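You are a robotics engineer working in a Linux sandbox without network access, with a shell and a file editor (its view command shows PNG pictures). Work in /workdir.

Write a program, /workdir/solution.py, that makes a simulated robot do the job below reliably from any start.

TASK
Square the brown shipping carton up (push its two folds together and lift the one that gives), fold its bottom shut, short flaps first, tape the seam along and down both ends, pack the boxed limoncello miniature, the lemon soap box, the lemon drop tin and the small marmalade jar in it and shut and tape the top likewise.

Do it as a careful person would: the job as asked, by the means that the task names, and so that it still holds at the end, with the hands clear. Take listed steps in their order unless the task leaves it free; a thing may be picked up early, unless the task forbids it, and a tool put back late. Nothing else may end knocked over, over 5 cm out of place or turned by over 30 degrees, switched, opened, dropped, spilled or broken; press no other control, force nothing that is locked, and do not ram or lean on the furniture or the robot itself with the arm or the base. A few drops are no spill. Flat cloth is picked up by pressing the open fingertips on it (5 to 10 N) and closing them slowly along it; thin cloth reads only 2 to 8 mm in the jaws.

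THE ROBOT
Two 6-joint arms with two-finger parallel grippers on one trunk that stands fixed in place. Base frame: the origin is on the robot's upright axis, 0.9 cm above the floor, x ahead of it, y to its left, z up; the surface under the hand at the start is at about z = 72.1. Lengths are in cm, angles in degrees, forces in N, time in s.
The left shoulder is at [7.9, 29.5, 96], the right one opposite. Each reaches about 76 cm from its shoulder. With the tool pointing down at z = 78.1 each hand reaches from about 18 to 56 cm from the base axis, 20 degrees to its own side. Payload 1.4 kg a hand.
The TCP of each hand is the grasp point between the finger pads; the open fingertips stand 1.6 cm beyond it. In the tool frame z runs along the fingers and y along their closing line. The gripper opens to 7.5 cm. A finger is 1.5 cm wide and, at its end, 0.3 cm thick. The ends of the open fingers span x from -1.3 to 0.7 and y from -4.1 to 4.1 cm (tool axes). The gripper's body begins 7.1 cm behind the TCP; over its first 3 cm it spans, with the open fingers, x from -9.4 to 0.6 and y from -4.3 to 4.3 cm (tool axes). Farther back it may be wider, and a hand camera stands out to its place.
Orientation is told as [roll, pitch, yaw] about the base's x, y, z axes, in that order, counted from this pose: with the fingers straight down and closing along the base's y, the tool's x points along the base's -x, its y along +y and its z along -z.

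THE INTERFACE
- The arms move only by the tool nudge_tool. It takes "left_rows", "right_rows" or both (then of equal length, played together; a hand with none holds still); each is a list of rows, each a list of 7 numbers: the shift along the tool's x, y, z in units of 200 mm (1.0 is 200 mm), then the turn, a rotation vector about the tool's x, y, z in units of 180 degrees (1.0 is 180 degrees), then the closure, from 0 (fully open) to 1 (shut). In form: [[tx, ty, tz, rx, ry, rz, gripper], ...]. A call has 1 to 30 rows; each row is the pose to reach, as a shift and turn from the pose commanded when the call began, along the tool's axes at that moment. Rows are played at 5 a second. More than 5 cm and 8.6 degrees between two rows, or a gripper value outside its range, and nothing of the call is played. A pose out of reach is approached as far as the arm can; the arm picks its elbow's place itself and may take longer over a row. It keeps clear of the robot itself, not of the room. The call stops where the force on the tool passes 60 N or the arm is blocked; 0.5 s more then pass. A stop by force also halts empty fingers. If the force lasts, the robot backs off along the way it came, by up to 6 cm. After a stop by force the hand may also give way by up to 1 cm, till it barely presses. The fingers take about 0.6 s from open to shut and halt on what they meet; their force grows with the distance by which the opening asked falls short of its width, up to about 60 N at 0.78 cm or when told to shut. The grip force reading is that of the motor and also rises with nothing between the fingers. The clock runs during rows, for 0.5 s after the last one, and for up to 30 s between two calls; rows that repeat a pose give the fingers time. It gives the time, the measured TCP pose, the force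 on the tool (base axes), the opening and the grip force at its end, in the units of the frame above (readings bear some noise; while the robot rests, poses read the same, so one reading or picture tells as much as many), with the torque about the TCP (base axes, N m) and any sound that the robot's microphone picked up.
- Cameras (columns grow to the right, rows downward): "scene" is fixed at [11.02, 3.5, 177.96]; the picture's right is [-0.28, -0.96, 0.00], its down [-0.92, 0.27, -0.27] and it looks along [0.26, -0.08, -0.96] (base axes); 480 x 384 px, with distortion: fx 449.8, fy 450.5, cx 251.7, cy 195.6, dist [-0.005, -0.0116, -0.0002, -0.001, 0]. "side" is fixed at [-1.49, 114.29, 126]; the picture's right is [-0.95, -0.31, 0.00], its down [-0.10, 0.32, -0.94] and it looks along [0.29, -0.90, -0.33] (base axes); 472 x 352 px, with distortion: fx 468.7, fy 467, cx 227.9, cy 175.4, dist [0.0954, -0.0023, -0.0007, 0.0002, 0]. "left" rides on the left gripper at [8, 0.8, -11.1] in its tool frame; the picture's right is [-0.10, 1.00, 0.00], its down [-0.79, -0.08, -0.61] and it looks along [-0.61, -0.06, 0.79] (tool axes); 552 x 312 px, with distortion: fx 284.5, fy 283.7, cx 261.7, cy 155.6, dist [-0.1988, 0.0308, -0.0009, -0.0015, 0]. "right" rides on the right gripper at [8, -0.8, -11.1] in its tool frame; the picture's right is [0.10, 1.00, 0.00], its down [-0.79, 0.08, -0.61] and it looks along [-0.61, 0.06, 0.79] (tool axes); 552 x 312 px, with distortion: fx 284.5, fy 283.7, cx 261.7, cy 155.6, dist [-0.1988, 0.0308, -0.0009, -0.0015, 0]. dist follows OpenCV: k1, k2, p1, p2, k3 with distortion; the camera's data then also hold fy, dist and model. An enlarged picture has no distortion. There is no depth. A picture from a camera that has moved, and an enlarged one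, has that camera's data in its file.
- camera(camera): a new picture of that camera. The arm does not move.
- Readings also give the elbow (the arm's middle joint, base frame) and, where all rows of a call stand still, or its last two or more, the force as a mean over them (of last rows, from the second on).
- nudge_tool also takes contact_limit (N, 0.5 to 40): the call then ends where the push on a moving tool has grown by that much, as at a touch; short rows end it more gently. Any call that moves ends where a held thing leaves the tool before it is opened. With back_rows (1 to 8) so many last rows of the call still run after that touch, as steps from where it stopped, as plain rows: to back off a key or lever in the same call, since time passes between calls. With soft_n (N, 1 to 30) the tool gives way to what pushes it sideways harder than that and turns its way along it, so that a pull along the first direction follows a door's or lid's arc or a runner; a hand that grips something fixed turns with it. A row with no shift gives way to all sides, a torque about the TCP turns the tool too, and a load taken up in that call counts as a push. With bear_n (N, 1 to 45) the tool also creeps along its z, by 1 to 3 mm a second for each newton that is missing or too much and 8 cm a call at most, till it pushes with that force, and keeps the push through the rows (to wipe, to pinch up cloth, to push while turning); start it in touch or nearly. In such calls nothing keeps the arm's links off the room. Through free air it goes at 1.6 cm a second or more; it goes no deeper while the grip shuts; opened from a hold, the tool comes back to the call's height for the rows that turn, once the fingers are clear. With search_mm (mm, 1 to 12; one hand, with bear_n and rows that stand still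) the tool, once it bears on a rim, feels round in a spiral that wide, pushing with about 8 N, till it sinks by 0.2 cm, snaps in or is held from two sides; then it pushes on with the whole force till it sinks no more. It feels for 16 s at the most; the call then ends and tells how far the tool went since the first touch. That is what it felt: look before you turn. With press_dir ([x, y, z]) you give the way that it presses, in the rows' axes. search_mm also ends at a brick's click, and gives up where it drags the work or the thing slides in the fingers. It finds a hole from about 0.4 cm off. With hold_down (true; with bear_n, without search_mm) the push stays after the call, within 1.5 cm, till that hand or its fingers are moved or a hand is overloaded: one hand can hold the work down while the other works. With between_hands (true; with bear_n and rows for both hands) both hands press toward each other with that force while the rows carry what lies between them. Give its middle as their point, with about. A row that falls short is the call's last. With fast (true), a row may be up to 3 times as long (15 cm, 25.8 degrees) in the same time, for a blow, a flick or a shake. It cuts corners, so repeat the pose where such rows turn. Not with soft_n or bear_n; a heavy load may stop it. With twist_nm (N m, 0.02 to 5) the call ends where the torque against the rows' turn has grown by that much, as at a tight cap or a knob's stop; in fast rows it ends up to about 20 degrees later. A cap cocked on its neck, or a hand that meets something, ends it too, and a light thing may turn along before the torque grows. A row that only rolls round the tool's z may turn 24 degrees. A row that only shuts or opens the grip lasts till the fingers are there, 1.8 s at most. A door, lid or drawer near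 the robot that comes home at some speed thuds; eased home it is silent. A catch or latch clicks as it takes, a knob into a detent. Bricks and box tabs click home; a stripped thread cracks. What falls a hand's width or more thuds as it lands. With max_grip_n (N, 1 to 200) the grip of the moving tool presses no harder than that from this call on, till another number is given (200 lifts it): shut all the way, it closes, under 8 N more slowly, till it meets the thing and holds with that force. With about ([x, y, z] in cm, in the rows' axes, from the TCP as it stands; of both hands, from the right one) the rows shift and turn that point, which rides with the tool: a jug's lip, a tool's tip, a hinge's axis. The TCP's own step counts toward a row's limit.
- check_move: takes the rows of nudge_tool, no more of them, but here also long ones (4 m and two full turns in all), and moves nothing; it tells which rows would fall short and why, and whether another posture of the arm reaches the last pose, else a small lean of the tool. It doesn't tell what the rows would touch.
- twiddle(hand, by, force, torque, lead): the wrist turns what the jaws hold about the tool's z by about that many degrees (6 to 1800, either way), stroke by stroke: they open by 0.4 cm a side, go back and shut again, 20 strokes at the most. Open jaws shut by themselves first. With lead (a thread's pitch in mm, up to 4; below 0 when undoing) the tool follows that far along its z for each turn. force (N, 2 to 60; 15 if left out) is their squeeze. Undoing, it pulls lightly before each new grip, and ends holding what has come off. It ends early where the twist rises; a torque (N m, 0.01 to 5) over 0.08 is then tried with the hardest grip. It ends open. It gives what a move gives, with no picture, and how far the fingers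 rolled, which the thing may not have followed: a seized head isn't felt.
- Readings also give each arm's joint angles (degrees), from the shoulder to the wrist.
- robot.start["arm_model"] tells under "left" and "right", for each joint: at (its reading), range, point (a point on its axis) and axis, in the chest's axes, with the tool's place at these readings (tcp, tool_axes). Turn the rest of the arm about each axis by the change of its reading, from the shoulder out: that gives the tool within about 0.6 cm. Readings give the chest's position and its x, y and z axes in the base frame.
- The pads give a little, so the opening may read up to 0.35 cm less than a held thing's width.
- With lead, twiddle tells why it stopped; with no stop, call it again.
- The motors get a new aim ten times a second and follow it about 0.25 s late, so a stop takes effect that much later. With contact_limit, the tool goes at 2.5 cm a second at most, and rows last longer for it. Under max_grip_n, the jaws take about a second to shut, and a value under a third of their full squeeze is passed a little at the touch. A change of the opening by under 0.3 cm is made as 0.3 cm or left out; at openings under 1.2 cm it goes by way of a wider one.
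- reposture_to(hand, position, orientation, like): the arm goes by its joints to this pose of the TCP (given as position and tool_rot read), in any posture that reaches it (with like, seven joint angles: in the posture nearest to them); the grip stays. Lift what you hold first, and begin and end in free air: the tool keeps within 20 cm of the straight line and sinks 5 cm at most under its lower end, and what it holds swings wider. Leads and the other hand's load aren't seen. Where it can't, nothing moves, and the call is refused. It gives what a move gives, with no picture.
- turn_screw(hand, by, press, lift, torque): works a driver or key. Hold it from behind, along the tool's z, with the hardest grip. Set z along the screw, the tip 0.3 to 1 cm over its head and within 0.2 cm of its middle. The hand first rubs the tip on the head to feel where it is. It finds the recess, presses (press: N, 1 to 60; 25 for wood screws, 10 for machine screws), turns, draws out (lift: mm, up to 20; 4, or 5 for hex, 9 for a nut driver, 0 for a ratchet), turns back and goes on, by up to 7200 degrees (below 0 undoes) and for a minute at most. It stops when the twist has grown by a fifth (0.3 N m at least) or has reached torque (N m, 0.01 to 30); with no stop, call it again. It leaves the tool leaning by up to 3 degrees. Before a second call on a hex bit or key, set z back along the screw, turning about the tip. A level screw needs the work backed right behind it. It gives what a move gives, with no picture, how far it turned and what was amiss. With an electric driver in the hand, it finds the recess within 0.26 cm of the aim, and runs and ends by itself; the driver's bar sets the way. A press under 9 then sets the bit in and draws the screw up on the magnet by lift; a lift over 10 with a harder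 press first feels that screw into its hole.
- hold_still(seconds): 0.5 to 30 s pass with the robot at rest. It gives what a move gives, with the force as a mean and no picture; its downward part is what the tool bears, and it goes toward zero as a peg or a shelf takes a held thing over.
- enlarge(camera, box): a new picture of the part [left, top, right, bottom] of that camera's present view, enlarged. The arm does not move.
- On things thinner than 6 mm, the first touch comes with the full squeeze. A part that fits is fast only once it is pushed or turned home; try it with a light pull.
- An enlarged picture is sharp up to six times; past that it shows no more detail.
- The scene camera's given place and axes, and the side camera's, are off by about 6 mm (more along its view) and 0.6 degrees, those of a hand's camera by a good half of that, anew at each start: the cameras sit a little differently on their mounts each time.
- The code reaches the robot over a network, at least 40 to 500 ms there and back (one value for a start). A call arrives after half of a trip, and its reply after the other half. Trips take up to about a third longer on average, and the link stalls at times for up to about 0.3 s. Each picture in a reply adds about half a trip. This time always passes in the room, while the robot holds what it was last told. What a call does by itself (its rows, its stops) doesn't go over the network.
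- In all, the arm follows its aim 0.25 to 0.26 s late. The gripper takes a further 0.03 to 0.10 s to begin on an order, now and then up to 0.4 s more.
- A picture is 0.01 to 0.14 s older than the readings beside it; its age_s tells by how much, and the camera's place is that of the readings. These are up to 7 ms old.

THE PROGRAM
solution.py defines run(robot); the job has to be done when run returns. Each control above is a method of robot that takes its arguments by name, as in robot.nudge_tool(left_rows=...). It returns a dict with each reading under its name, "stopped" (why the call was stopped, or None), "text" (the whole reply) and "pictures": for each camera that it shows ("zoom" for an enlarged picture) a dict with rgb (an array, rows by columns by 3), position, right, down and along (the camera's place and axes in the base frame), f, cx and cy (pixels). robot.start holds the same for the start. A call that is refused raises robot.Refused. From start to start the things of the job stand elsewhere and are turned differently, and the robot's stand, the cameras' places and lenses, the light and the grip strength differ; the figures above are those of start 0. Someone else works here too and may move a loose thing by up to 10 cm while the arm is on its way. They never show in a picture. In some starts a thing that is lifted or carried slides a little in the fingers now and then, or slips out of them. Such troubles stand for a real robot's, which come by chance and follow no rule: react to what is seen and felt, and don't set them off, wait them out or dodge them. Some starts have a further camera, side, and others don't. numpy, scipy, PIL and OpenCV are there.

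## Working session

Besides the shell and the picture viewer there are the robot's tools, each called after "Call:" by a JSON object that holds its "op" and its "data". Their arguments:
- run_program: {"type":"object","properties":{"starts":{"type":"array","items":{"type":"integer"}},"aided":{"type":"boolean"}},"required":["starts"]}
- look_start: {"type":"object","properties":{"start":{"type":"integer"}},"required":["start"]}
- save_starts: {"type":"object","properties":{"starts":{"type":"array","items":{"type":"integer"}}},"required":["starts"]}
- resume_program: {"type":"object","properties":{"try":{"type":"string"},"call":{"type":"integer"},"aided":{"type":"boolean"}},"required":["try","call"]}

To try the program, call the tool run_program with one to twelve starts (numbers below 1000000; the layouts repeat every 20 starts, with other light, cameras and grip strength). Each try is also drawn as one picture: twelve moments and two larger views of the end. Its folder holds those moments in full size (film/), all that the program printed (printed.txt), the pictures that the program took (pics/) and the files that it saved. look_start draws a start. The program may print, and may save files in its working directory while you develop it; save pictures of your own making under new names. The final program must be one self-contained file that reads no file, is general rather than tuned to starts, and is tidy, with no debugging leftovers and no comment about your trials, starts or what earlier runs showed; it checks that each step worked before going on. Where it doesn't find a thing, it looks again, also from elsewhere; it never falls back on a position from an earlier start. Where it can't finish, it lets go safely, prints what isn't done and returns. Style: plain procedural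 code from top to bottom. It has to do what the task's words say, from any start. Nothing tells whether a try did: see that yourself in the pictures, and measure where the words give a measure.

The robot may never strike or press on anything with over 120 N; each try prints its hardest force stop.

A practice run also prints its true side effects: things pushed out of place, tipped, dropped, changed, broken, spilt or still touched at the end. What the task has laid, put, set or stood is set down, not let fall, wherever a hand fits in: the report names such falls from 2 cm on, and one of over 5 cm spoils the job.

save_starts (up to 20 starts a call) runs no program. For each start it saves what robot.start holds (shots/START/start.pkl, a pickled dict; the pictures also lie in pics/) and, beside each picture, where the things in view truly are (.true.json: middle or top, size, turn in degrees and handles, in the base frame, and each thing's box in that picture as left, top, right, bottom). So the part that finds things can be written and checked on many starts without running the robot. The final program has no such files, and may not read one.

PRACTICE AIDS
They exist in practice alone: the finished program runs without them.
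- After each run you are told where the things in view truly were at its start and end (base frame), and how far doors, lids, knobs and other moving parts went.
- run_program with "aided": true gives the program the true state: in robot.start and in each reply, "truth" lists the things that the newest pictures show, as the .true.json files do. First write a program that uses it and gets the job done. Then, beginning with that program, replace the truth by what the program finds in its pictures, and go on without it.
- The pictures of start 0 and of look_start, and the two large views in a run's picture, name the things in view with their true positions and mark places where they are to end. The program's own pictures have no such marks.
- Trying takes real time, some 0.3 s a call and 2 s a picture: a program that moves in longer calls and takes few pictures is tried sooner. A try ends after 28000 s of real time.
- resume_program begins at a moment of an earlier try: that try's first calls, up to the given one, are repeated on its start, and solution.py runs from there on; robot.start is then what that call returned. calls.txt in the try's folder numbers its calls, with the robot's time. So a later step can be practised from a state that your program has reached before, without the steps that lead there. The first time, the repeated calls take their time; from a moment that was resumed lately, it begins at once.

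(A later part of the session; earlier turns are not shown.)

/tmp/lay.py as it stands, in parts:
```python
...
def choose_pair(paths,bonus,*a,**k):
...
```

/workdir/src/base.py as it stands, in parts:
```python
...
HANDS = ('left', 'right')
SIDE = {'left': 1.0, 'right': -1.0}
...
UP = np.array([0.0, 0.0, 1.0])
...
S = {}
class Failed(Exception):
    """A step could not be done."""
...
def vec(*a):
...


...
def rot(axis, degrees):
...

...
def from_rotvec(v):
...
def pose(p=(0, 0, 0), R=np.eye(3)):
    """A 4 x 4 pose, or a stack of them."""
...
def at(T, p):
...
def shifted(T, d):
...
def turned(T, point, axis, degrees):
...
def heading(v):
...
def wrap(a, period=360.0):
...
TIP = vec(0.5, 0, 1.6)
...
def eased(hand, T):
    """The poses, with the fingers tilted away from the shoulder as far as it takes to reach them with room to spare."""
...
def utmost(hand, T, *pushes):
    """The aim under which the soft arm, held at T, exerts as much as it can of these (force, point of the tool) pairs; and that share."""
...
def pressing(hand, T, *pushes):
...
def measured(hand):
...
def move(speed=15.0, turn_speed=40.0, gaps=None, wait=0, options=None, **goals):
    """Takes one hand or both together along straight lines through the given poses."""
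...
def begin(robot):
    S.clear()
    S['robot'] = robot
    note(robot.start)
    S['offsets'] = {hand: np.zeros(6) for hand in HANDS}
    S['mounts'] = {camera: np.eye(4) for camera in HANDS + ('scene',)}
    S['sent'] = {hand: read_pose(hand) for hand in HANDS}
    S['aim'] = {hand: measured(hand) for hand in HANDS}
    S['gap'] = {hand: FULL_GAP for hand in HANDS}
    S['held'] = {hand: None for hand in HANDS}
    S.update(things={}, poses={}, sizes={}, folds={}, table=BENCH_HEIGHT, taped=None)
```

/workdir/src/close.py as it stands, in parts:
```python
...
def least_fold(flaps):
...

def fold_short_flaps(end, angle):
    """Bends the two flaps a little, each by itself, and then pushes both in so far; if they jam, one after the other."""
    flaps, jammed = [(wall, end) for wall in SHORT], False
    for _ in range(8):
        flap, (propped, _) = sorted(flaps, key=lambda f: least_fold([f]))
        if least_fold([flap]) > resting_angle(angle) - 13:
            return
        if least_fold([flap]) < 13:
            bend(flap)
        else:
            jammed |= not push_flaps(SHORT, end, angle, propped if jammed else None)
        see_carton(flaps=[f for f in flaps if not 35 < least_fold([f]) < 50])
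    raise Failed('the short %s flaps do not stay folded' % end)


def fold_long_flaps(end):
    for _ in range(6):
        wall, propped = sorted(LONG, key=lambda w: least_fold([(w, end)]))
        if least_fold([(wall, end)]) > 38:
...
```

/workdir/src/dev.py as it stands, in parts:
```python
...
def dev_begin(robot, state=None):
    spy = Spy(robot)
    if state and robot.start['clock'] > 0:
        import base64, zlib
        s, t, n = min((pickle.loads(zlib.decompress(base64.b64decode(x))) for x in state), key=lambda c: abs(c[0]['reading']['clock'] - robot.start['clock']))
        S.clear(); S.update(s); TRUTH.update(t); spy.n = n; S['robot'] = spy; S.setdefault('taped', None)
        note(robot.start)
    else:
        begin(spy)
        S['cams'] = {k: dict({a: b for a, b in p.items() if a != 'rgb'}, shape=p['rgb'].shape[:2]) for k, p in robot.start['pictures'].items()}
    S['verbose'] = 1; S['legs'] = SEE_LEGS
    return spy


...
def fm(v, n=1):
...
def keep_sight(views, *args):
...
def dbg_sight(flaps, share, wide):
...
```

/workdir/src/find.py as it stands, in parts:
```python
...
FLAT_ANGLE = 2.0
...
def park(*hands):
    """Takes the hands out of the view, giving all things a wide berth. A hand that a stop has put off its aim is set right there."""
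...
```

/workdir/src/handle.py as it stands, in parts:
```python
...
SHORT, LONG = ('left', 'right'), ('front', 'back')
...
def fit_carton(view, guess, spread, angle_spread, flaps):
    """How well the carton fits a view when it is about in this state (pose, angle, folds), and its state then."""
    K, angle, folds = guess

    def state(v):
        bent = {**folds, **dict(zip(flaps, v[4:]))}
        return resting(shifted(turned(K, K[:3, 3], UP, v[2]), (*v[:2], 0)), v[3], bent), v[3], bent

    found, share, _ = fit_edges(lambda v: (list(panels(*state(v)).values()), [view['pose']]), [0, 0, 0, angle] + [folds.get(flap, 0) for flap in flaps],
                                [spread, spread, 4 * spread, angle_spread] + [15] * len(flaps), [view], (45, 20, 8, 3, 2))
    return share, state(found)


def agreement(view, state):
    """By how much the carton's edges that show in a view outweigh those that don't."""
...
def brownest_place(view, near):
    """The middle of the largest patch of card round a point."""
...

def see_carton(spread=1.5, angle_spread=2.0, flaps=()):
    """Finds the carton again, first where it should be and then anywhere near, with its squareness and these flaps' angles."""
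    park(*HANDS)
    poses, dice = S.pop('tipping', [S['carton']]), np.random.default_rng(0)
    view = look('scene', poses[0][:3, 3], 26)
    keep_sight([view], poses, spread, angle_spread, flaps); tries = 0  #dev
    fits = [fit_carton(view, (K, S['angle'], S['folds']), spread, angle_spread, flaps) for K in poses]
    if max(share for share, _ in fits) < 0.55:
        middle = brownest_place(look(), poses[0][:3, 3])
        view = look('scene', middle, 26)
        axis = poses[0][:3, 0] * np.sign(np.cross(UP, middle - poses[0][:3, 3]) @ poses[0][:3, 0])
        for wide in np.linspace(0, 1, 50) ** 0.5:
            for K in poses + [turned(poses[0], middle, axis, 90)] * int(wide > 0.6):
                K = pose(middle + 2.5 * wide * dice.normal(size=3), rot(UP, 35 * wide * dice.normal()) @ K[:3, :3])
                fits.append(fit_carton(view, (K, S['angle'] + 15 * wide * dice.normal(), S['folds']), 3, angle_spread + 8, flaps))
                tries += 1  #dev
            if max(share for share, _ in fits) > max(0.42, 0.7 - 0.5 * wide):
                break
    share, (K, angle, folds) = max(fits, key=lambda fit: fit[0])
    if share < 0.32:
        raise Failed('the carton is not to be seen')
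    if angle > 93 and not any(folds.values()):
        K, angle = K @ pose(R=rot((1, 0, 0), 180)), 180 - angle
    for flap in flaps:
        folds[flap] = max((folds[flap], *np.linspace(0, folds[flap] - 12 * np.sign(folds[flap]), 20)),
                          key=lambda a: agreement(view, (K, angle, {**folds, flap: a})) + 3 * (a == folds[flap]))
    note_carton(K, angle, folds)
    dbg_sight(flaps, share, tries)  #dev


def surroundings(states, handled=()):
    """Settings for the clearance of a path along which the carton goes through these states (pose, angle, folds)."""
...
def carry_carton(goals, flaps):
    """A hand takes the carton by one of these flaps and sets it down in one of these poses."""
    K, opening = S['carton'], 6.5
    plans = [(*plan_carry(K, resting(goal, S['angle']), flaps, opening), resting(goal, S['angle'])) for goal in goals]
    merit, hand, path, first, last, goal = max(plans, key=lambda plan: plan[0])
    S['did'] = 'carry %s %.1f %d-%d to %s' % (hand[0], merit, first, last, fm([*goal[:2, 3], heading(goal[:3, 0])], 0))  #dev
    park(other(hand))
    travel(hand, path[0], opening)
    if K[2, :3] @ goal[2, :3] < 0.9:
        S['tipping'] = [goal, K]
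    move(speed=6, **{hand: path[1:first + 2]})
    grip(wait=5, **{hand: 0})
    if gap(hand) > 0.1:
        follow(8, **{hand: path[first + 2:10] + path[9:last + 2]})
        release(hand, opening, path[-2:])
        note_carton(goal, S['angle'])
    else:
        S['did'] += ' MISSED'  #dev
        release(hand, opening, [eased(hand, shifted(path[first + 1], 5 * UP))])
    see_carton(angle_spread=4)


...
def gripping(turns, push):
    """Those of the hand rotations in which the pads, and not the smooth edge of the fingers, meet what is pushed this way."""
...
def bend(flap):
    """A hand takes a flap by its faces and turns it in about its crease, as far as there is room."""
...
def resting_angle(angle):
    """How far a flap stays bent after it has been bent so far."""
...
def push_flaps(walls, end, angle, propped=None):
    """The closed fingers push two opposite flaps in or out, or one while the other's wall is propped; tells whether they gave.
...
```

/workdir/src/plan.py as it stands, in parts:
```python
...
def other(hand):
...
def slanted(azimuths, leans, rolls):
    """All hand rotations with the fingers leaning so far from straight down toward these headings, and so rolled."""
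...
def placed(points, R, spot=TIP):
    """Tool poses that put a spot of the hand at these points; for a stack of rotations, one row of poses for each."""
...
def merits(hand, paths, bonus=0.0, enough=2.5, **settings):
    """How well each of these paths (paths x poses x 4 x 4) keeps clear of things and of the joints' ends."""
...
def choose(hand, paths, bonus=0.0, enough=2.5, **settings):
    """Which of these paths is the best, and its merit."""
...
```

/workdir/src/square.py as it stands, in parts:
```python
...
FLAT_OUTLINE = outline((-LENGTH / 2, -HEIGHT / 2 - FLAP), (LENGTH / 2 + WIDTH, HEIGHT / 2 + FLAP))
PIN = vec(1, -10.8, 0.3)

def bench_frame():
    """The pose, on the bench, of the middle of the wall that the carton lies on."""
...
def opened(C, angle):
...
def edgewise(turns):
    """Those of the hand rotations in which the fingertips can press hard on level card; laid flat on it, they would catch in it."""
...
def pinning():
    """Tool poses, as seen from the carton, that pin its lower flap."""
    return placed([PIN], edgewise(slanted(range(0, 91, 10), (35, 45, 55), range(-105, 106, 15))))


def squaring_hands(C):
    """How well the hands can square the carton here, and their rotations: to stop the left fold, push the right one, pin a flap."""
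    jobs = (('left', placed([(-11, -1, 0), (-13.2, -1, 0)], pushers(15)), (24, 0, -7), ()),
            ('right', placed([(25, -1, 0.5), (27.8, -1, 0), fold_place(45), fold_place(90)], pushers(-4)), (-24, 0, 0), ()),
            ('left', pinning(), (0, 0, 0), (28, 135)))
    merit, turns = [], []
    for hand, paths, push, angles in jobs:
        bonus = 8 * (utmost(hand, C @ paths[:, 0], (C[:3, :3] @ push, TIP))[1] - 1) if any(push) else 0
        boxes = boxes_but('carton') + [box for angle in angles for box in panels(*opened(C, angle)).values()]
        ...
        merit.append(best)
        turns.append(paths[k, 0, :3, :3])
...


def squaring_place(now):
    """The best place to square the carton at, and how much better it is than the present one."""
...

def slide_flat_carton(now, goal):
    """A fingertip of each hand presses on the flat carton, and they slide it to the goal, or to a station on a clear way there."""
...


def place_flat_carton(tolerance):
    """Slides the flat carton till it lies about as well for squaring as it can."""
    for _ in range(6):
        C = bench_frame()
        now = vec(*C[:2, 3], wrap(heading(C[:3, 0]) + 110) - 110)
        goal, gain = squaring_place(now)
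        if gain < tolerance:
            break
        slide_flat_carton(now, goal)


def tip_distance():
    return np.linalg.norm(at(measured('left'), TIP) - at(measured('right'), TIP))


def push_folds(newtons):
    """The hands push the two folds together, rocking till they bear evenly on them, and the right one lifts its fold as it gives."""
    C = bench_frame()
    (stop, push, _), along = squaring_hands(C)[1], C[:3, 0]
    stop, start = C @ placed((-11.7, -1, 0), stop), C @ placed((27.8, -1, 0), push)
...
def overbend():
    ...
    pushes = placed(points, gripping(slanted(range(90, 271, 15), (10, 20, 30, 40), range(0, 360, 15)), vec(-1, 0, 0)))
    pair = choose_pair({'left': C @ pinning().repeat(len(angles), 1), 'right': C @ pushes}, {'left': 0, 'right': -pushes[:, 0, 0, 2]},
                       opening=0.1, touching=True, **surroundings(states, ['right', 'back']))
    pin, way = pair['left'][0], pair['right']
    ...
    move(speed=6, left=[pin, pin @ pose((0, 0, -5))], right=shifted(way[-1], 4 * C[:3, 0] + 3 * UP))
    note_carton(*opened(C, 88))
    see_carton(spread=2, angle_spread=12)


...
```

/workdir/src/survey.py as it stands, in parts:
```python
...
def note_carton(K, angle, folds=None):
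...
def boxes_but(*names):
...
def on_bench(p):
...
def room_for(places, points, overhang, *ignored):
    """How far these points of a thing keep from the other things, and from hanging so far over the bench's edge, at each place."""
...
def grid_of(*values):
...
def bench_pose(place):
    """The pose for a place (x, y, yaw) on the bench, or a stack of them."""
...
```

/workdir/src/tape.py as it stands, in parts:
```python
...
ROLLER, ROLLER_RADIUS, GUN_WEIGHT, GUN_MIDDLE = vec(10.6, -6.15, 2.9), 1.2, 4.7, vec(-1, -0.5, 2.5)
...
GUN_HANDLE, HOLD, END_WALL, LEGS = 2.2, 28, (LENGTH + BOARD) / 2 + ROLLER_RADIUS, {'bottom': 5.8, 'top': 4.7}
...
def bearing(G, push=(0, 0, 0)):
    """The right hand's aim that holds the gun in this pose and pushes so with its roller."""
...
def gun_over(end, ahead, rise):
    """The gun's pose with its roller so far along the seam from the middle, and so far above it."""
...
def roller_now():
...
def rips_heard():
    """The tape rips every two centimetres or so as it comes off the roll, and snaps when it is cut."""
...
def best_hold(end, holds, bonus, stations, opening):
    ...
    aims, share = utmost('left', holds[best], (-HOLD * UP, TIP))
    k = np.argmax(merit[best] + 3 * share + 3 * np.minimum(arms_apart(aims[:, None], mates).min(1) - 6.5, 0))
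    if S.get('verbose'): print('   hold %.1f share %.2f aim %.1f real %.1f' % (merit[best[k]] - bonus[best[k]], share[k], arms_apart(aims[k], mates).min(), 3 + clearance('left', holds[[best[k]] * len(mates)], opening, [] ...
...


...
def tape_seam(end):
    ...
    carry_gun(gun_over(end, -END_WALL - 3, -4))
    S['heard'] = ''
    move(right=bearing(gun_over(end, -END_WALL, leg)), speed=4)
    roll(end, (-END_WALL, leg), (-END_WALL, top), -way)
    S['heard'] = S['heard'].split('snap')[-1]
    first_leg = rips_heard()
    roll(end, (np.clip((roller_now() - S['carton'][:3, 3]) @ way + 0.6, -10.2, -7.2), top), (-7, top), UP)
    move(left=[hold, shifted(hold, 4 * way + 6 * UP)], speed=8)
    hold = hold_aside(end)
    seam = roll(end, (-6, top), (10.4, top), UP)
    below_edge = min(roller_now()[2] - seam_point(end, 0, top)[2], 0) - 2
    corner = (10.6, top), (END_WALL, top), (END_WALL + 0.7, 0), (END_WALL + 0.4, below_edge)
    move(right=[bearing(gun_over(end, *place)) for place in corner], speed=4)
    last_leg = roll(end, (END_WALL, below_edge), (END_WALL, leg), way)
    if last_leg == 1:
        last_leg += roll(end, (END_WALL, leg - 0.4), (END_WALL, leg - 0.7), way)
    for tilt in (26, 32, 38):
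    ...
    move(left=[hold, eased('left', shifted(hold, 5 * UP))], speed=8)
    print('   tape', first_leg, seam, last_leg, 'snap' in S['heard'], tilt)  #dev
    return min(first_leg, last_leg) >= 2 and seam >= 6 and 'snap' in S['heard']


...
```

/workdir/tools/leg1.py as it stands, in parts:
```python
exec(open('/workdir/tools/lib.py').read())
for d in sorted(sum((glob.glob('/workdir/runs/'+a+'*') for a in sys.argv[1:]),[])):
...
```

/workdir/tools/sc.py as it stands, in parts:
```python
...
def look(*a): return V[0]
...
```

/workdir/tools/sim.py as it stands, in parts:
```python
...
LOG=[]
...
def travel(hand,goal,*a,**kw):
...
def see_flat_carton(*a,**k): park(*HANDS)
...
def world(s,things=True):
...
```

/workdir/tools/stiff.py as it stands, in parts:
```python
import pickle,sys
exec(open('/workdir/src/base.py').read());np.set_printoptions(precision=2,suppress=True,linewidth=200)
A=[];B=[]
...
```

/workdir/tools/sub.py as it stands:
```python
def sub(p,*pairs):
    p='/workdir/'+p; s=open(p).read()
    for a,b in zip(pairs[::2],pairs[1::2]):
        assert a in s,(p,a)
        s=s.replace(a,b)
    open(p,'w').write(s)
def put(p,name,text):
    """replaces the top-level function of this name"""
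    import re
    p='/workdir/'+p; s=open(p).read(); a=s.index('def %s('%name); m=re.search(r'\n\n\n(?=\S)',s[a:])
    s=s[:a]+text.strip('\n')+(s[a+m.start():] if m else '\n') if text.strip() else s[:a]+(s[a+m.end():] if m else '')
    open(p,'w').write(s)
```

```bash
cd /workdir && cat > /tmp/e.py <<'E'
import sys; sys.path.insert(0,'/workdir/tools')
from sub import *
put('src/tape.py','roll','''
def roll(end, first, last, normal, push):
    """Presses the roller on a face of the carton and rolls it to a place or over the face's edge; counts the rips of the tape."""
    before, miss, depths = rips_heard(), np.zeros(3), []
    for place in np.linspace(first, last, 2 + int(math.dist(first, last) / 1.4)):
        G, near_edge = gun_over(end, *place), place[0] == -END_WALL and place[1] > -1.5
        if near_edge and 'rip' not in S['heard']:
            break
        move(right=bearing(shifted(G, miss), -(5 if near_edge else push) * normal), speed=4, wait=1)
        short = at(G, ROLLER) - roller_now()
        depths.append(short @ normal)
        miss = np.clip(miss + 0.6 * (short - normal * depths[-1]), -2.5, 2.5)
        if near_edge and depths[-1] > np.median(depths) + 1:
            break
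        if depths[-1] > 3:
            S['slippery'] = True
            move(right=bearing(shifted(G, 3 * normal)), speed=4)
            raise Failed('the carton gives way to the tape gun')
    return rips_heard() - before
''')
sub('src/tape.py','''    S['heard'] = ''
    move(right=bearing(gun_over(end, -END_WALL, leg)), speed=4)
    roll(end, (-END_WALL, leg), (-END_WALL, top), -way)
''','''    S['heard'] = ''
    for push in (6.2, 9.5) - np.array(1.5 * S['slippery']):
        move(right=bearing(gun_over(end, -END_WALL, leg)), speed=4)
        roll(end, (-END_WALL, leg), (-END_WALL, top), -way, push)
        if 'rip' in S['heard']:
            break
        move(right=bearing(gun_over(end, -END_WALL - 2, -3)), speed=4)
    else:
        raise Failed('the end of the tape does not stick')
''',"np.clip((roller_now() - S['carton'][:3, 3]) @ way + 0.6, -10.2, -7.2), top), (-7, top), UP)","np.clip((roller_now() - S['carton'][:3, 3]) @ way + 0.8, -9.2, -7.2), top), (-7, top), UP, max(push, 8))",
"(10.4, top), UP)","(10.4, top), UP, max(push, 8))","(END_WALL, leg), way)","(END_WALL, leg), way, push)","leg - 0.7), way)","leg - 0.7), way, push)",
"'snap' in S['heard'], tilt)","'snap' in S['heard'], tilt, push)","merit[best] + 3 * share +","merit[best] + 7 * share +",
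"(6.2, 9.5) - np.array(1.5 * S['slippery'])","(4.8, 7) if S['slippery'] else (6.3, 9.5)")
sub('src/base.py',"taped=None)","taped=None, slippery=False)")
sub('src/dev.py',"S.setdefault('taped', None)","S.setdefault('taped', None); S.setdefault('slippery', False)")
# short flaps
put('src/close.py','fold_short_flaps','''
def fold_short_flaps(end, angle):
    """Bends the two flaps a little, each by itself, and then pushes both in so far; if they jam, one after the other."""
    flaps, jammed = [(wall, end) for wall in SHORT], False
    enough = dict.fromkeys(flaps, resting_angle(angle) - 13)
    for _ in range(8):
        flap, (propped, _) = sorted(flaps, key=lambda f: least_fold([f]) - enough[f])
        if least_fold([flap]) > enough[flap]:
            return
        if least_fold([flap]) < 13:
            bend(flap)
        elif push_flaps(SHORT, end, angle, propped if jammed else None):
            enough.update(dict.fromkeys([flap] if jammed else flaps, 42))
        else:
            jammed = True
        see_carton(flaps=[f for f in flaps if not 35 < least_fold([f]) < 50])
    raise Failed('the short %s flaps do not stay folded' % end)
''')
# outcomes
put('src/handle.py','see_carton','''
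def see_carton(spread=1.5, angle_spread=2.0, flaps=()):
    """Finds the carton again, first as it should or may well be and then anywhere near, with its squareness and these flaps' angles."""
    park(*HANDS)
    guesses, dice = S.pop('outcomes', [(S['carton'], S['angle'])]), np.random.default_rng(0)
    likely, expected = guesses[0]
    view = look('scene', likely[:3, 3], 26)
    keep_sight([view], guesses, spread, angle_spread, flaps); tries = 0  #dev
    fits = [fit_carton(view, (*guess, S['folds']), spread, angle_spread, flaps) for guess in guesses]
    if max(share for share, _ in fits) < 0.55:
        middle = brownest_place(look(), likely[:3, 3])
        view = look('scene', middle, 26)
        axis = likely[:3, 0] * np.sign(np.cross(UP, middle - likely[:3, 3]) @ likely[:3, 0])
        for wide in np.linspace(0, 1, 50) ** 0.5:
            for K, angle in guesses + [(turned(likely, middle, axis, 90), expected)] * int(wide > 0.6):
                K = pose(middle + 2.5 * wide * dice.normal(size=3), rot(UP, 35 * wide * dice.normal()) @ K[:3, :3])
                fits.append(fit_carton(view, (K, angle * (1 + wide * dice.normal() / 6), S['folds']), 3, angle_spread + 8, flaps))
                tries += 1  #dev
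            if max(share for share, _ in fits) > max(0.42, 0.7 - 0.5 * wide):
                break
    share, (K, angle, folds) = max(fits, key=lambda fit: fit[0])
    if share < 0.32:
        raise Failed('the carton is not to be seen')
    if angle > 93 and not any(folds.values()):
        K, angle = K @ pose(R=rot((1, 0, 0), 180)), 180 - angle
    for flap in flaps:
        folds[flap] = max((folds[flap], *np.linspace(0, folds[flap] - 12 * np.sign(folds[flap]), 20)),
                          key=lambda a: agreement(view, (K, angle, {**folds, flap: a})) + 3 * (a == folds[flap]))
    note_carton(K, angle, folds)
    dbg_sight(flaps, share, tries)  #dev
''')
sub('src/handle.py',"S['tipping'] = [goal, K]","S['outcomes'] = [(goal, S['angle']), (K, S['angle'])]")
sub('src/square.py','''    note_carton(*opened(C, 88))
''','''    note_carton(*opened(C, 88))
    S['outcomes'] = [opened(C, angle)[:2] for angle in (88, 35, FLAT_ANGLE)]
''',"edgewise(slanted(range(0, 91, 10), (35, 45, 55), range(-105, 106, 15)))","edgewise(slanted(range(10, 91, 10), range(25, 61, 5), range(-110, 111, 10)))",
"('left', pinning(), (0, 0, 0), (28, 135)))","('left', pinning(), (0, 0, -17), (28, 135)))",
"[1] - 1) if any(push) else 0","[1] - 1)",
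"""    pair = choose_pair({'left': C @ pinning().repeat(len(angles), 1), 'right': C @ pushes}, {'left': 0, 'right': -pushes[:, 0, 0, 2]},
                       opening=0.1, touching=True, **surroundings(states, ['right', 'back']))""",
"""    pins = C @ pinning().repeat(len(angles), 1)
    bonus = {'left': 8 * utmost('left', pins[:, 0], (-17 * UP, TIP))[1] + np.minimum(pins[:, 0, 2, 0], 0), 'right': -pushes[:, 0, 0, 2]}
    pair = choose_pair({'left': pins, 'right': C @ pushes}, bonus, opening=0.1, touching=True, **surroundings(states, ['right', 'back']))""")
E
python3 /tmp/e.py; grep -n "tipping'" src/*.py; cat src/find.py | sed -n 1,40p
```

```text
# ---------------------------------------------------------------- calibration on the flat carton

FLAT_ANGLE = 2.0


def lying(x, y, yaw, angle, table):
    """The pose of the carton as it lies on its front wall."""
    return pose((x, y, table + BOARD + WIDTH / 2 * math.sin(math.radians(angle))), rot(UP, yaw))


def fingertip_pixels(views):
    """Where the tips of the open fingers show in the views of one hand: (point of the tool, pixel) pairs."""
    light, pairs = np.median([v['light'] for v in views], 0), []
    for side in (1, -1):
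        tip = vec(0.7, 3.87 * side, 1.6)
        corner = project(views[0], tip, views[0]['given'])[0].astype(int) - 32
        patch = light[corner[1]:corner[1] + 75, corner[0]:corner[0] + 64]
        dark, bright = np.percentile(patch[50:], 10), np.median(patch[:25])
        labels, count = ndimage.label(patch < (dark + bright) / 2)
        rows, columns = np.nonzero(labels == 1 + np.argmax(np.bincount(labels[-1], minlength=2)[1:]))
        if bright - dark > 0.3 and len(rows) and rows.min() > 1:
            pairs.append((tip, corner + vec(columns[rows <= rows.min() + 1].mean(), rows.min() - 0.5)))
    return pairs


def viewpoints(hand, target, count):
    """Clear hand poses, as unlike each other as may be, from which the hand's camera sees a point."""
    q = np.random.default_rng(0).uniform((-40, -30, 35, -75, 30, -105), (85, 80, 150, 78, 150, 105), (250000, 6))
    T = tool_pose(hand, q)
    sight = target - T[:, :3, 3] - T[:, :3, :3] @ vec(8, 0, -11.1)
    far = np.linalg.norm(sight, axis=1)
    good = ((T[:, :3, :3] @ unit((-0.5, 0, 0.87)) * sight).sum(1) > 0.99 * far) & (far > 25) & (far < 36) & (-sight[:, 2] > 0.6 * far)
    q, T = q[good], T[good]
    q = q[(clearance(hand, T, FULL_GAP)[1] > 5) & (np.abs(solve_arm(hand, T)[0] - q).max(1) < 1)]
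    if len(q) < count:
        return tool_pose(hand, q)
    picks = [np.argmin(q[:, 5])]
    while len(picks) < count:
        picks.append(np.argmax(np.linalg.norm((q[:, None] - q[picks]) / q.std(0), axis=2).min(1)))
    return tool_pose(hand, q[sorted(picks, key=lambda i: q[i, 5])])
```

```bash
cd /workdir && cat > /tmp/e.py <<'E'
import sys; sys.path.insert(0,'/workdir/tools')
from sub import *
sub('src/handle.py','''    if angle > 93 and not any(folds.values()):
        K, angle = K @ pose(R=rot((1, 0, 0), 180)), 180 - angle
''','',"[(turned(likely, middle, axis, 90), expected)] * int(wide > 0.6):","[(turned(likely, middle, axis, 90 if wide < 0.85 else -90), expected)] * int(wide > 0.6):",
"    return share, state(found)","    return share * (found[3] < 96), state(found)")
put('src/square.py','slide_flat_carton','''
def drags(now, goal):
    """The carton's way to the goal, or to a station on a clear way there, and paths for fingertips that drag it by its top."""
    detours = np.random.default_rng(0).normal(size=(600, 3)) * np.linspace(0, 1, 600)[:, None]
    stations = (now + goal) / 2 + detours * (6, 6, 12)
    ways = np.concatenate([np.linspace(now, stations, 8)[1:], np.linspace(stations, goal, 8)[1:-1]])
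    room = room_for(bench_pose(ways), FLAT_OUTLINE, 14, 'carton')
    k = np.argmax(np.minimum(room, 1).sum(0) - 2 * np.linalg.norm(detours, axis=1) ** 0.5)
    way = bench_pose(np.linspace(now, goal if k == 0 and abs(goal[2] - now[2]) < 60 else stations[k], 7))
    spots, paths, bonus = grid_of((-8, -2, 4, 10, 15), (-9, -3, 3, 9), 0.8), {}, {}
    turns = gripping(slanted(range(0, 360, 20), (10, 20, 30, 40, 50), range(0, 360, 20)), -UP)
    for hand in HANDS:
        aside = SIDE[hand] * (spots - (3, 0, 0)) @ way[3, 1, :3]
        paths[hand] = np.concatenate([placed([at(C, p) for C in way], turns) for p in spots[aside > 3]])
        bonus[hand] = np.repeat(aside[aside > 3] / 8, len(turns)) - paths[hand][:, 0, 2, 2]
    settings = {'opening': 0.1, 'touching': True, 'boxes': boxes_but('carton')}
    return way, {hand: path for hand, path in choose_pair(paths, bonus, 3, **settings).items() if merits(hand, path[None], **settings) > 1}


def flat_distance(A, B):
    """How far the flat carton's outline moves between two poses."""
    return np.linalg.norm(at(A, FLAT_OUTLINE) - at(B, FLAT_OUTLINE)) / math.sqrt(len(FLAT_OUTLINE))


def edge_push(now, goal):
    """The carton's way under the push at its edge that takes it nearest to the goal, and the path for a fingertip that pushes so."""
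    middle, pushes, plans = FLAT_OUTLINE.mean(0), [], []
    for spot, slant, length in itertools.product(FLAT_OUTLINE - middle, (-25, 0, 25), (2, 4, 7, 11, 16, 22)):
        inward = -np.sign(spot) * (np.abs(spot) > np.ptp(FLAT_OUTLINE, axis=0) / 2 - 0.1)
        if inward @ inward == 1:
            push = rot(UP, slant) @ inward
            spin = np.cross(spot, push) / FLAT_GYRATION ** 2
            step = length / 6 / np.linalg.norm(push + np.cross(spin, spot))
            stride = placed(middle + step * push, from_rotvec(np.degrees(step * spin)), middle)
            way = bench_pose(now) @ np.array([np.linalg.matrix_power(stride, k) for k in range(7)])
            points = np.array([on_bench(at(C, middle + spot - inward * (0.3 if k else 3))) for k, C in enumerate(way)])
            room = np.minimum(room_for(way, FLAT_OUTLINE, 14, 'carton'), points @ S['edge'][0] - S['edge'][1])
            pushes.append((np.minimum(room, 1).sum() - flat_distance(way[-1], bench_pose(goal)), way, points, way[3, :3, :3] @ inward))
    turns = slanted(range(0, 360, 30), (0, 15, 30, 45), range(0, 360, 30))
    for gain, way, points, push in sorted(pushes, key=lambda plan: -plan[0])[:100]:
        paths = placed(points, gripping(turns[np.abs(turns[:, :, 2] @ push) < 0.35], push))
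        for hand in HANDS:
            k, merit = choose(hand, paths, -paths[:, 0, 2, 2], 2, opening=0.1, touching=True, partner=False, boxes=boxes_but('carton'))
            plans.append((gain + merit, way, {hand: paths[k]}))
    return max(plans, key=lambda plan: plan[0])[1:]


def feel_along(paths, newtons):
    """The closed fingers go down till they bear on what is under them, and pull along their paths."""
    for hand in paths:
        travel(hand, eased(hand, shifted(paths[hand][0], 4 * UP)), 0.1)
    pulls, rises = dict.fromkeys(paths, np.zeros(3)), dict.fromkeys(paths, 0.5)
    for k in (0, 0, 0, 1, 1, 2, 3, 4, 5, 6, 6, 6):
        move(speed=5, **{hand: pressing(hand, shifted(path[k], rises[hand] * UP), (pulls[hand] - newtons * UP, TIP)) for hand, path in paths.items()})
        for hand, path in paths.items():
            short = at(path[k], TIP) - at(measured(hand), TIP)
            pulls[hand], rises[hand] = np.clip(pulls[hand] + short * (1.3, 1.3, 0), -9, 9), max(-short[2] - 0.4 * (k == 0), -2.5)
    move(speed=8, **{hand: [measured(hand), eased(hand, shifted(measured(hand), 5 * UP))] for hand in paths})
''')
put('src/square.py','place_flat_carton','''
def place_flat_carton(tolerance):
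    """Slides the flat carton till it lies about as well for squaring as it can; if it doesn't follow a drag, it is pushed."""
    dragging = True
    dragging = not S.get('by edge')  #dev
    for attempt in range(10):
        C = bench_frame()
        now = vec(*C[:2, 3], wrap(heading(C[:3, 0]) + 110) - 110)
        goal, gain = squaring_place(now)
        if gain < tolerance + attempt / 6:
            break
        way, paths = drags(now, goal) if dragging else edge_push(now, goal)
        print('   drag' if dragging else '   edge', *paths, fm([*way[-1][:2, 3], heading(way[-1][:3, 0])], 0))  #dev
        if paths:
            feel_along(paths, 8 if dragging else 3)
            note_carton(*opened(way[-1], FLAT_ANGLE))
            see_flat_carton(on_bench(S['carton'][:3, 3]), 22)
        dragging ^= bool(flat_distance(C, bench_frame()) < 0.4 * flat_distance(C, way[-1]))
''')
sub('src/square.py',"PIN = vec(1, -10.8, 0.3)","FLAT_GYRATION, PIN = 11, vec(1, -10.8, 0.3)")
E
python3 /tmp/e.py; cat > /tmp/p.py <<'E'
import os
os.environ['PARTS']='base plan see spot find survey square handle tape close pack main dev'
exec(open('/workdir/tools/lib.py').read()); exec(open('/workdir/tools/sim.py').read())
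for s in map(int,sys.argv[1:]):
    world(s); S['verbose']=0; S['by edge']=True; t=time.time(); C=bench_frame(); o=[]
    print=lambda *a,**k:o.append(' '.join(a[1:]))
    place_flat_carton(1); del print
    print(s,'%.0fs'%(time.time()-t),fm([*C[:2,3],heading(C[:3,0])],0),*o,[('%.1f/%.0f'%l[2:]) for l in LOG if l[2]<0.8 or l[3]<6],flush=True)
E
(python3 /tmp/p.py 0 1 2 3 4 5 6 7 8 9 > /tmp/a.txt 2>&1 & python3 /tmp/p.py 10 11 12 13 14 15 16 17 18 19 > /tmp/b.txt 2>&1; wait); cat /tmp/a.txt /tmp/b.txt
```

```text
Traceback (most recent call last):
  File "/tmp/p.py", line 7, in <module>
    place_flat_carton(1); del print
    ~~~~~~~~~~~~~~~~~^^^
  File "square", line 140, in place_flat_carton
  File "square", line 117, in feel_along
  File "<string>", line 16, in travel
  File "plan", line 122, in travel
  File "base", line 332, in play
  File "base", line 253, in within_reach
  File "/tmp/p.py", line 6, in <lambda>
    print=lambda *a,**k:o.append(' '.join(a[1:]))
                                 ~~~~~~~~^^^^^^^
TypeError: sequence item 0: expected str instance, tuple found
10 16s (49 -7 -31) right (48 -0 -79) right (52 -14 -119) right (47 -14 -116) ['0.6/10']
11 7s (43 -16 -102) right (46 -13 -115) []
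Traceback (most recent call last):
  File "/tmp/p.py", line 7, in <module>
    place_flat_carton(1); del print
    ~~~~~~~~~~~~~~~~~^^^
  File "square", line 140, in place_flat_carton
  File "square", line 117, in feel_along
  File "<string>", line 16, in travel
  File "plan", line 122, in travel
  File "base", line 332, in play
  File "base", line 253, in within_reach
  File "/tmp/p.py", line 6, in <lambda>
    print=lambda *a,**k:o.append(' '.join(a[1:]))
                                 ~~~~~~~~^^^^^^^
TypeError: sequence item 0: expected str instance, tuple found
```

```bash
cd /workdir && cat src/square.py && cat /tmp/p.py
```

```text
# ---------------------------------------------------------------- squaring the carton

FLAT_OUTLINE = outline((-LENGTH / 2, -HEIGHT / 2 - FLAP), (LENGTH / 2 + WIDTH, HEIGHT / 2 + FLAP))
FLAT_GYRATION, PIN = 11, vec(1, -10.8, 0.3)


def bench_frame():
    """The pose, on the bench, of the middle of the wall that the carton lies on."""
    C = S['carton'] @ pose((-WIDTH / 2 * math.cos(math.radians(S['angle'])), 0, 0))
    return pose(on_bench(C[:3, 3]), C[:3, :3])


def opened(C, angle):
    return C @ pose(fold_place(angle, WIDTH / 2) - (LENGTH / 2, 0, -BOARD)), angle, {}


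def fold_place(angle, reach=WIDTH):
    """A point of the wall that rises as the carton opens."""
    return vec(LENGTH / 2 + reach * math.cos(math.radians(angle)), 0, reach * math.sin(math.radians(angle)))


def pushers(lean):
    """Hand rotations in which the flank of the closed fingers faces a fold, with their tips leaning so far along x."""
    return np.array([rot((1, 0, 0), spin) @ rot((0, -1, 0), lean) @ down(yaw) for spin in range(-30, 51, 5) for yaw in (90, -90)])


def rocked(T, C, degrees):
    return turned(T, at(T, TIP), C[:3, 1], degrees)


def edgewise(turns):
    """Those of the hand rotations in which the fingertips can press hard on level card; laid flat on it, they would catch in it."""
    return turns[np.abs(turns[:, 2, 1]) < 0.58]


def pinning():
    """Tool poses, as seen from the carton, that pin its lower flap."""
    return placed([PIN], edgewise(slanted(range(10, 91, 10), range(25, 61, 5), range(-110, 111, 10))))


def squaring_hands(C):
    """How well the hands can square the carton here, and their rotations: to stop the left fold, push the right one, pin a flap."""
    jobs = (('left', placed([(-11, -1, 0), (-13.2, -1, 0)], pushers(15)), (24, 0, -7), ()),
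            ('right', placed([(25, -1, 0.5), (27.8, -1, 0), fold_place(45), fold_place(90)], pushers(-4)), (-24, 0, 0), ()),
            ('left', pinning(), (0, 0, -17), (28, 135)))
    merit, turns = [], []
    for hand, paths, push, angles in jobs:
        bonus = 8 * (utmost(hand, C @ paths[:, 0], (C[:3, :3] @ push, TIP))[1] - 1)
        boxes = boxes_but('carton') + [box for angle in angles for box in panels(*opened(C, angle)).values()]
        k, best = choose(hand, C @ paths, bonus - np.abs(paths[:, 0, 2, 0] + 0.3), 1.5, opening=0.1, boxes=boxes, touching=True, partner=False)
        merit.append(best)
        turns.append(paths[k, 0, :3, :3])
    return merit, turns


def squaring_place(now):
    """The best place to square the carton at, and how much better it is than the present one."""
    places = np.vstack([now, grid_of(np.arange(38, 56, 2), np.arange(-34, 1, 2), np.arange(-134, -79, 6))])
    needed = np.vstack([FLAT_OUTLINE, (-13, -1, 0.5), (29, -2, 0.5), *[(-16, y, 5) for y in range(-12, 13, 4)]])
    room = room_for(bench_pose(places), needed, 5 + 0.9 * np.maximum(needed[:, 0] - LENGTH / 2, 0), 'carton')
    merit = np.minimum(room, 2.5) + 2 * np.minimum(room - 1, 0) - np.linalg.norm((places - (46, -15, -118)) / (4, 12, 12), axis=1)
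    merit[0] -= 9 * (abs(now[2] + 107) > 32)
    tried = [(merit[k] + np.minimum(squaring_hands(bench_pose(places[k]))[0], 2).sum(), k) for k in [0, *np.argsort(-merit)[:60]]]
    if S.get('verbose'): print('   squaring place', fm(places[max(tried)[1]], 0), '%.1f room %.1f; now' % (max(tried)[0], room[max(tried)[1]]), fm(now, 0), '%.1f' % tried[0][0])  #dev
    return places[max(tried)[1]], max(tried)[0] - tried[0][0]


def drags(now, goal):
    """The carton's way to the goal, or to a station on a clear way there, and paths for fingertips that drag it by its top."""
    detours = np.random.default_rng(0).normal(size=(600, 3)) * np.linspace(0, 1, 600)[:, None]
    stations = (now + goal) / 2 + detours * (6, 6, 12)
    ways = np.concatenate([np.linspace(now, stations, 8)[1:], np.linspace(stations, goal, 8)[1:-1]])
    room = room_for(bench_pose(ways), FLAT_OUTLINE, 14, 'carton')
    k = np.argmax(np.minimum(room, 1).sum(0) - 2 * np.linalg.norm(detours, axis=1) ** 0.5)
    way = bench_pose(np.linspace(now, goal if k == 0 and abs(goal[2] - now[2]) < 60 else stations[k], 7))
    spots, paths, bonus = grid_of((-8, -2, 4, 10, 15), (-9, -3, 3, 9), 0.8), {}, {}
    turns = gripping(slanted(range(0, 360, 20), (10, 20, 30, 40, 50), range(0, 360, 20)), -UP)
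    for hand in HANDS:
        aside = SIDE[hand] * (spots - (3, 0, 0)) @ way[3, 1, :3]
        paths[hand] = np.concatenate([placed([at(C, p) for C in way], turns) for p in spots[aside > 3]])
        bonus[hand] = np.repeat(aside[aside > 3] / 8, len(turns)) - paths[hand][:, 0, 2, 2]
    settings = {'opening': 0.1, 'touching': True, 'boxes': boxes_but('carton')}
    return way, {hand: path for hand, path in choose_pair(paths, bonus, 3, **settings).items() if merits(hand, path[None], **settings) > 1}


def flat_distance(A, B):
    """How far the flat carton's outline moves between two poses."""
    return np.linalg.norm(at(A, FLAT_OUTLINE) - at(B, FLAT_OUTLINE)) / math.sqrt(len(FLAT_OUTLINE))


def edge_push(now, goal):
    """The carton's way under the push at its edge that takes it nearest to the goal, and the path for a fingertip that pushes so."""
    middle, pushes, plans = FLAT_OUTLINE.mean(0), [], []
    for spot, slant, length in itertools.product(FLAT_OUTLINE - middle, (-25, 0, 25), (2, 4, 7, 11, 16, 22)):
        inward = -np.sign(spot) * (np.abs(spot) > np.ptp(FLAT_OUTLINE, axis=0) / 2 - 0.1)
        if inward @ inward == 1:
            push = rot(UP, slant) @ inward
            spin = np.cross(spot, push) / FLAT_GYRATION ** 2
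            step = length / 6 / np.linalg.norm(push + np.cross(spin, spot))
            stride = placed(middle + step * push, from_rotvec(np.degrees(step * spin)), middle)
            way = bench_pose(now) @ np.array([np.linalg.matrix_power(stride, k) for k in range(7)])
            points = np.array([on_bench(at(C, middle + spot - inward * (0.3 if k else 3))) for k, C in enumerate(way)])
            room = np.minimum(room_for(way, FLAT_OUTLINE, 14, 'carton'), points @ S['edge'][0] - S['edge'][1])
            pushes.append((np.minimum(room, 1).sum() - flat_distance(way[-1], bench_pose(goal)), way, points, way[3, :3, :3] @ inward))
    turns = slanted(range(0, 360, 30), (0, 15, 30, 45), range(0, 360, 30))
    for gain, way, points, push in sorted(pushes, key=lambda plan: -plan[0])[:100]:
        paths = placed(points, gripping(turns[np.abs(turns[:, :, 2] @ push) < 0.35], push))
        for hand in HANDS:
            k, merit = choose(hand, paths, -paths[:, 0, 2, 2], 2, opening=0.1, touching=True, partner=False, boxes=boxes_but('carton'))
            plans.append((gain + merit, way, {hand: paths[k]}))
    return max(plans, key=lambda plan: plan[0])[1:]


def feel_along(paths, newtons):
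    """The closed fingers go down till they bear on what is under them, and pull along their paths."""
    for hand in paths:
        travel(hand, eased(hand, shifted(paths[hand][0], 4 * UP)), 0.1)
    pulls, rises = dict.fromkeys(paths, np.zeros(3)), dict.fromkeys(paths, 0.5)
    for k in (0, 0, 0, 1, 1, 2, 3, 4, 5, 6, 6, 6):
        move(speed=5, **{hand: pressing(hand, shifted(path[k], rises[hand] * UP), (pulls[hand] - newtons * UP, TIP)) for hand, path in paths.items()})
        for hand, path in paths.items():
            short = at(path[k], TIP) - at(measured(hand), TIP)
            pulls[hand], rises[hand] = np.clip(pulls[hand] + short * (1.3, 1.3, 0), -9, 9), max(-short[2] - 0.4 * (k == 0), -2.5)
    move(speed=8, **{hand: [measured(hand), eased(hand, shifted(measured(hand), 5 * UP))] for hand in paths})


def place_flat_carton(tolerance):
    """Slides the flat carton till it lies about as well for squaring as it can; if it doesn't follow a drag, it is pushed."""
    dragging = True
    dragging = not S.get('by edge')  #dev
    for attempt in range(10):
        C = bench_frame()
        now = vec(*C[:2, 3], wrap(heading(C[:3, 0]) + 110) - 110)
        goal, gain = squaring_place(now)
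        if gain < tolerance + attempt / 6:
            break
        way, paths = drags(now, goal) if dragging else edge_push(now, goal)
        print('   drag' if dragging else '   edge', *paths, fm([*way[-1][:2, 3], heading(way[-1][:3, 0])], 0))  #dev
        if paths:
            feel_along(paths, 8 if dragging else 3)
            note_carton(*opened(way[-1], FLAT_ANGLE))
            see_flat_carton(on_bench(S['carton'][:3, 3]), 22)
        dragging ^= bool(flat_distance(C, bench_frame()) < 0.4 * flat_distance(C, way[-1]))


def tip_distance():
    return np.linalg.norm(at(measured('left'), TIP) - at(measured('right'), TIP))


def push_folds(newtons):
    """The hands push the two folds together, rocking till they bear evenly on them, and the right one lifts its fold as it gives."""
    C = bench_frame()
    (stop, push, _), along = squaring_hands(C)[1], C[:3, 0]
    stop, start = C @ placed((-11.7, -1, 0), stop), C @ placed((27.8, -1, 0), push)
    travel('left', eased('left', shifted(stop, 4 * UP - 1.5 * along)), 0.1)
    move(speed=5, left=[shifted(stop, UP - 1.5 * along), shifted(stop, -1.5 * along), pressing('left', stop, (-3 * UP, TIP))])
    travel('right', eased('right', shifted(start, 4 * UP)), 0.1)
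    move(speed=3, right=[start, shifted(start, -4 * along)])

    def squeeze(angle, strength=12, left=0, right=0):
        T = C @ placed(fold_place(angle) - (1.2, 1, 0.5), push)
        thrust = unit(at(stop, TIP) - at(T, TIP)) * strength
        move(speed=4, turn_speed=10, wait=2, left=pressing('left', rocked(stop, C, left), (-thrust * (1, 1, 0) - 7 * UP, TIP)),
             right=pressing('right', rocked(T, C, right), (thrust, TIP)))
        if S.get('verbose', 0) > 1: print('%d,%d,%d %.0f/%.0f d%.1f:%.1f' % (angle, left, right, -force('left') @ along, force('right') @ along, tip_distance(), true_carton()[1]), end=' | ')  #dev
        return tip_distance()

    flat = squeeze(FLAT_ANGLE)
    for left, right in ((0, 0), (-6, 0), (6, 0), (-6, -3), (6, -3), (-6, 3), (6, 3), (0, 0)):
        squeeze(7, newtons, left, right)
    squeeze(20, 15)
    gave = squeeze(38) < flat - 1
    for angle in (54, 68, 82) if gave else (20, FLAT_ANGLE):
        squeeze(angle, 10)
    shot()  #dev
    move(speed=6, right=list(C @ placed([fold_place(65, 15), fold_place(40, 16), fold_place(20, 17.5)], push)) if gave else start,
         left=pressing('left', stop, (-3 * UP, TIP)))
    move(speed=8, left=[stop, eased('left', shifted(stop, 6 * UP - 2 * along))], right=eased('right', shifted(S['aim']['right'], 3 * UP)))
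    note_carton(*opened(C, 30 if gave else FLAT_ANGLE))
    see_carton(spread=2.5, angle_spread=15)


def overbend():
    """With the lower flap pinned, pushes the walls so far past square that they spring back to square."""
    C, now = bench_frame(), S['angle']
    angles = np.r_[np.linspace(now - 12, 136, 9), 120, 100, 82]
    states = [opened(C, a) for a in np.maximum(angles, now)]
    points = [fold_place(a) - fold_place(max(a, 90), 2.2) + fold_place(0, 0) for a in angles]
    pushes = placed(points, gripping(slanted(range(90, 271, 15), (10, 20, 30, 40), range(0, 360, 15)), vec(-1, 0, 0)))
    pins = C @ pinning().repeat(len(angles), 1)
    bonus = {'left': 8 * utmost('left', pins[:, 0], (-17 * UP, TIP))[1] + np.minimum(pins[:, 0, 2, 0], 0), 'right': -pushes[:, 0, 0, 2]}
    pair = choose_pair({'left': pins, 'right': C @ pushes}, bonus, opening=0.1, touching=True, **surroundings(states, ['right', 'back']))
    pin, way = pair['left'][0], pair['right']
    thrusts = [C[:3, :3] @ rot((0, -1, 0), a) @ UP * np.clip(a - rest, 0, 54) / 6 for a, rest in zip(angles, np.repeat((now, 85), (9, 3)))]
    travel('left', pin @ pose((0, 0, -5)), 0.1)
    move(speed=4, left=[shifted(pin, 1.2 * UP), pin, pressing('left', pin, (-17 * UP, TIP))])
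    travel('right', shifted(way[0], 2 * C[:3, 0]), 0.1)
    for part, wait in ((slice(9), 6), (slice(9, None), 0)):
        move(speed=7, wait=wait, right=[pressing('right', T, (thrust, TIP)) for T, thrust in zip(way[part], thrusts[part])],
             left=[pressing('left', pin, (-thrust * (1, 1, 0) - 17 * UP, TIP)) for thrust in thrusts[part]])
        if wait and S.get('verbose', 0) > 1: shot(); dbg('', 'right', TIP, C, ' '); true_carton('pushed')  #dev
    move(speed=6, left=[pin, pin @ pose((0, 0, -5))], right=shifted(way[-1], 4 * C[:3, 0] + 3 * UP))
    note_carton(*opened(C, 88))
    S['outcomes'] = [opened(C, angle)[:2] for angle in (88, 35, FLAT_ANGLE)]
    see_carton(spread=2, angle_spread=12)


def square_up():
    for attempt in range(8):
        if S['angle'] < 10:
            place_flat_carton(1 + attempt)
        if S['angle'] < 22:
            push_folds(22 + attempt)
        elif S['angle'] < 86.5 and S['carton'][2, 2] > 0.9:
            overbend()
        else:
            return
    raise Failed('the carton does not stay square')
import os
os.environ['PARTS']='base plan see spot find survey square handle tape close pack main dev'
exec(open('/workdir/tools/lib.py').read()); exec(open('/workdir/tools/sim.py').read())
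for s in map(int,sys.argv[1:]):
    world(s); S['verbose']=0; S['by edge']=True; t=time.time(); C=bench_frame(); o=[]
    print=lambda *a,**k:o.append(' '.join(a[1:]))
    place_flat_carton(1); del print
    print(s,'%.0fs'%(time.time()-t),fm([*C[:2,3],heading(C[:3,0])],0),*o,[('%.1f/%.0f'%l[2:]) for l in LOG if l[2]<0.8 or l[3]<6],flush=True)
```

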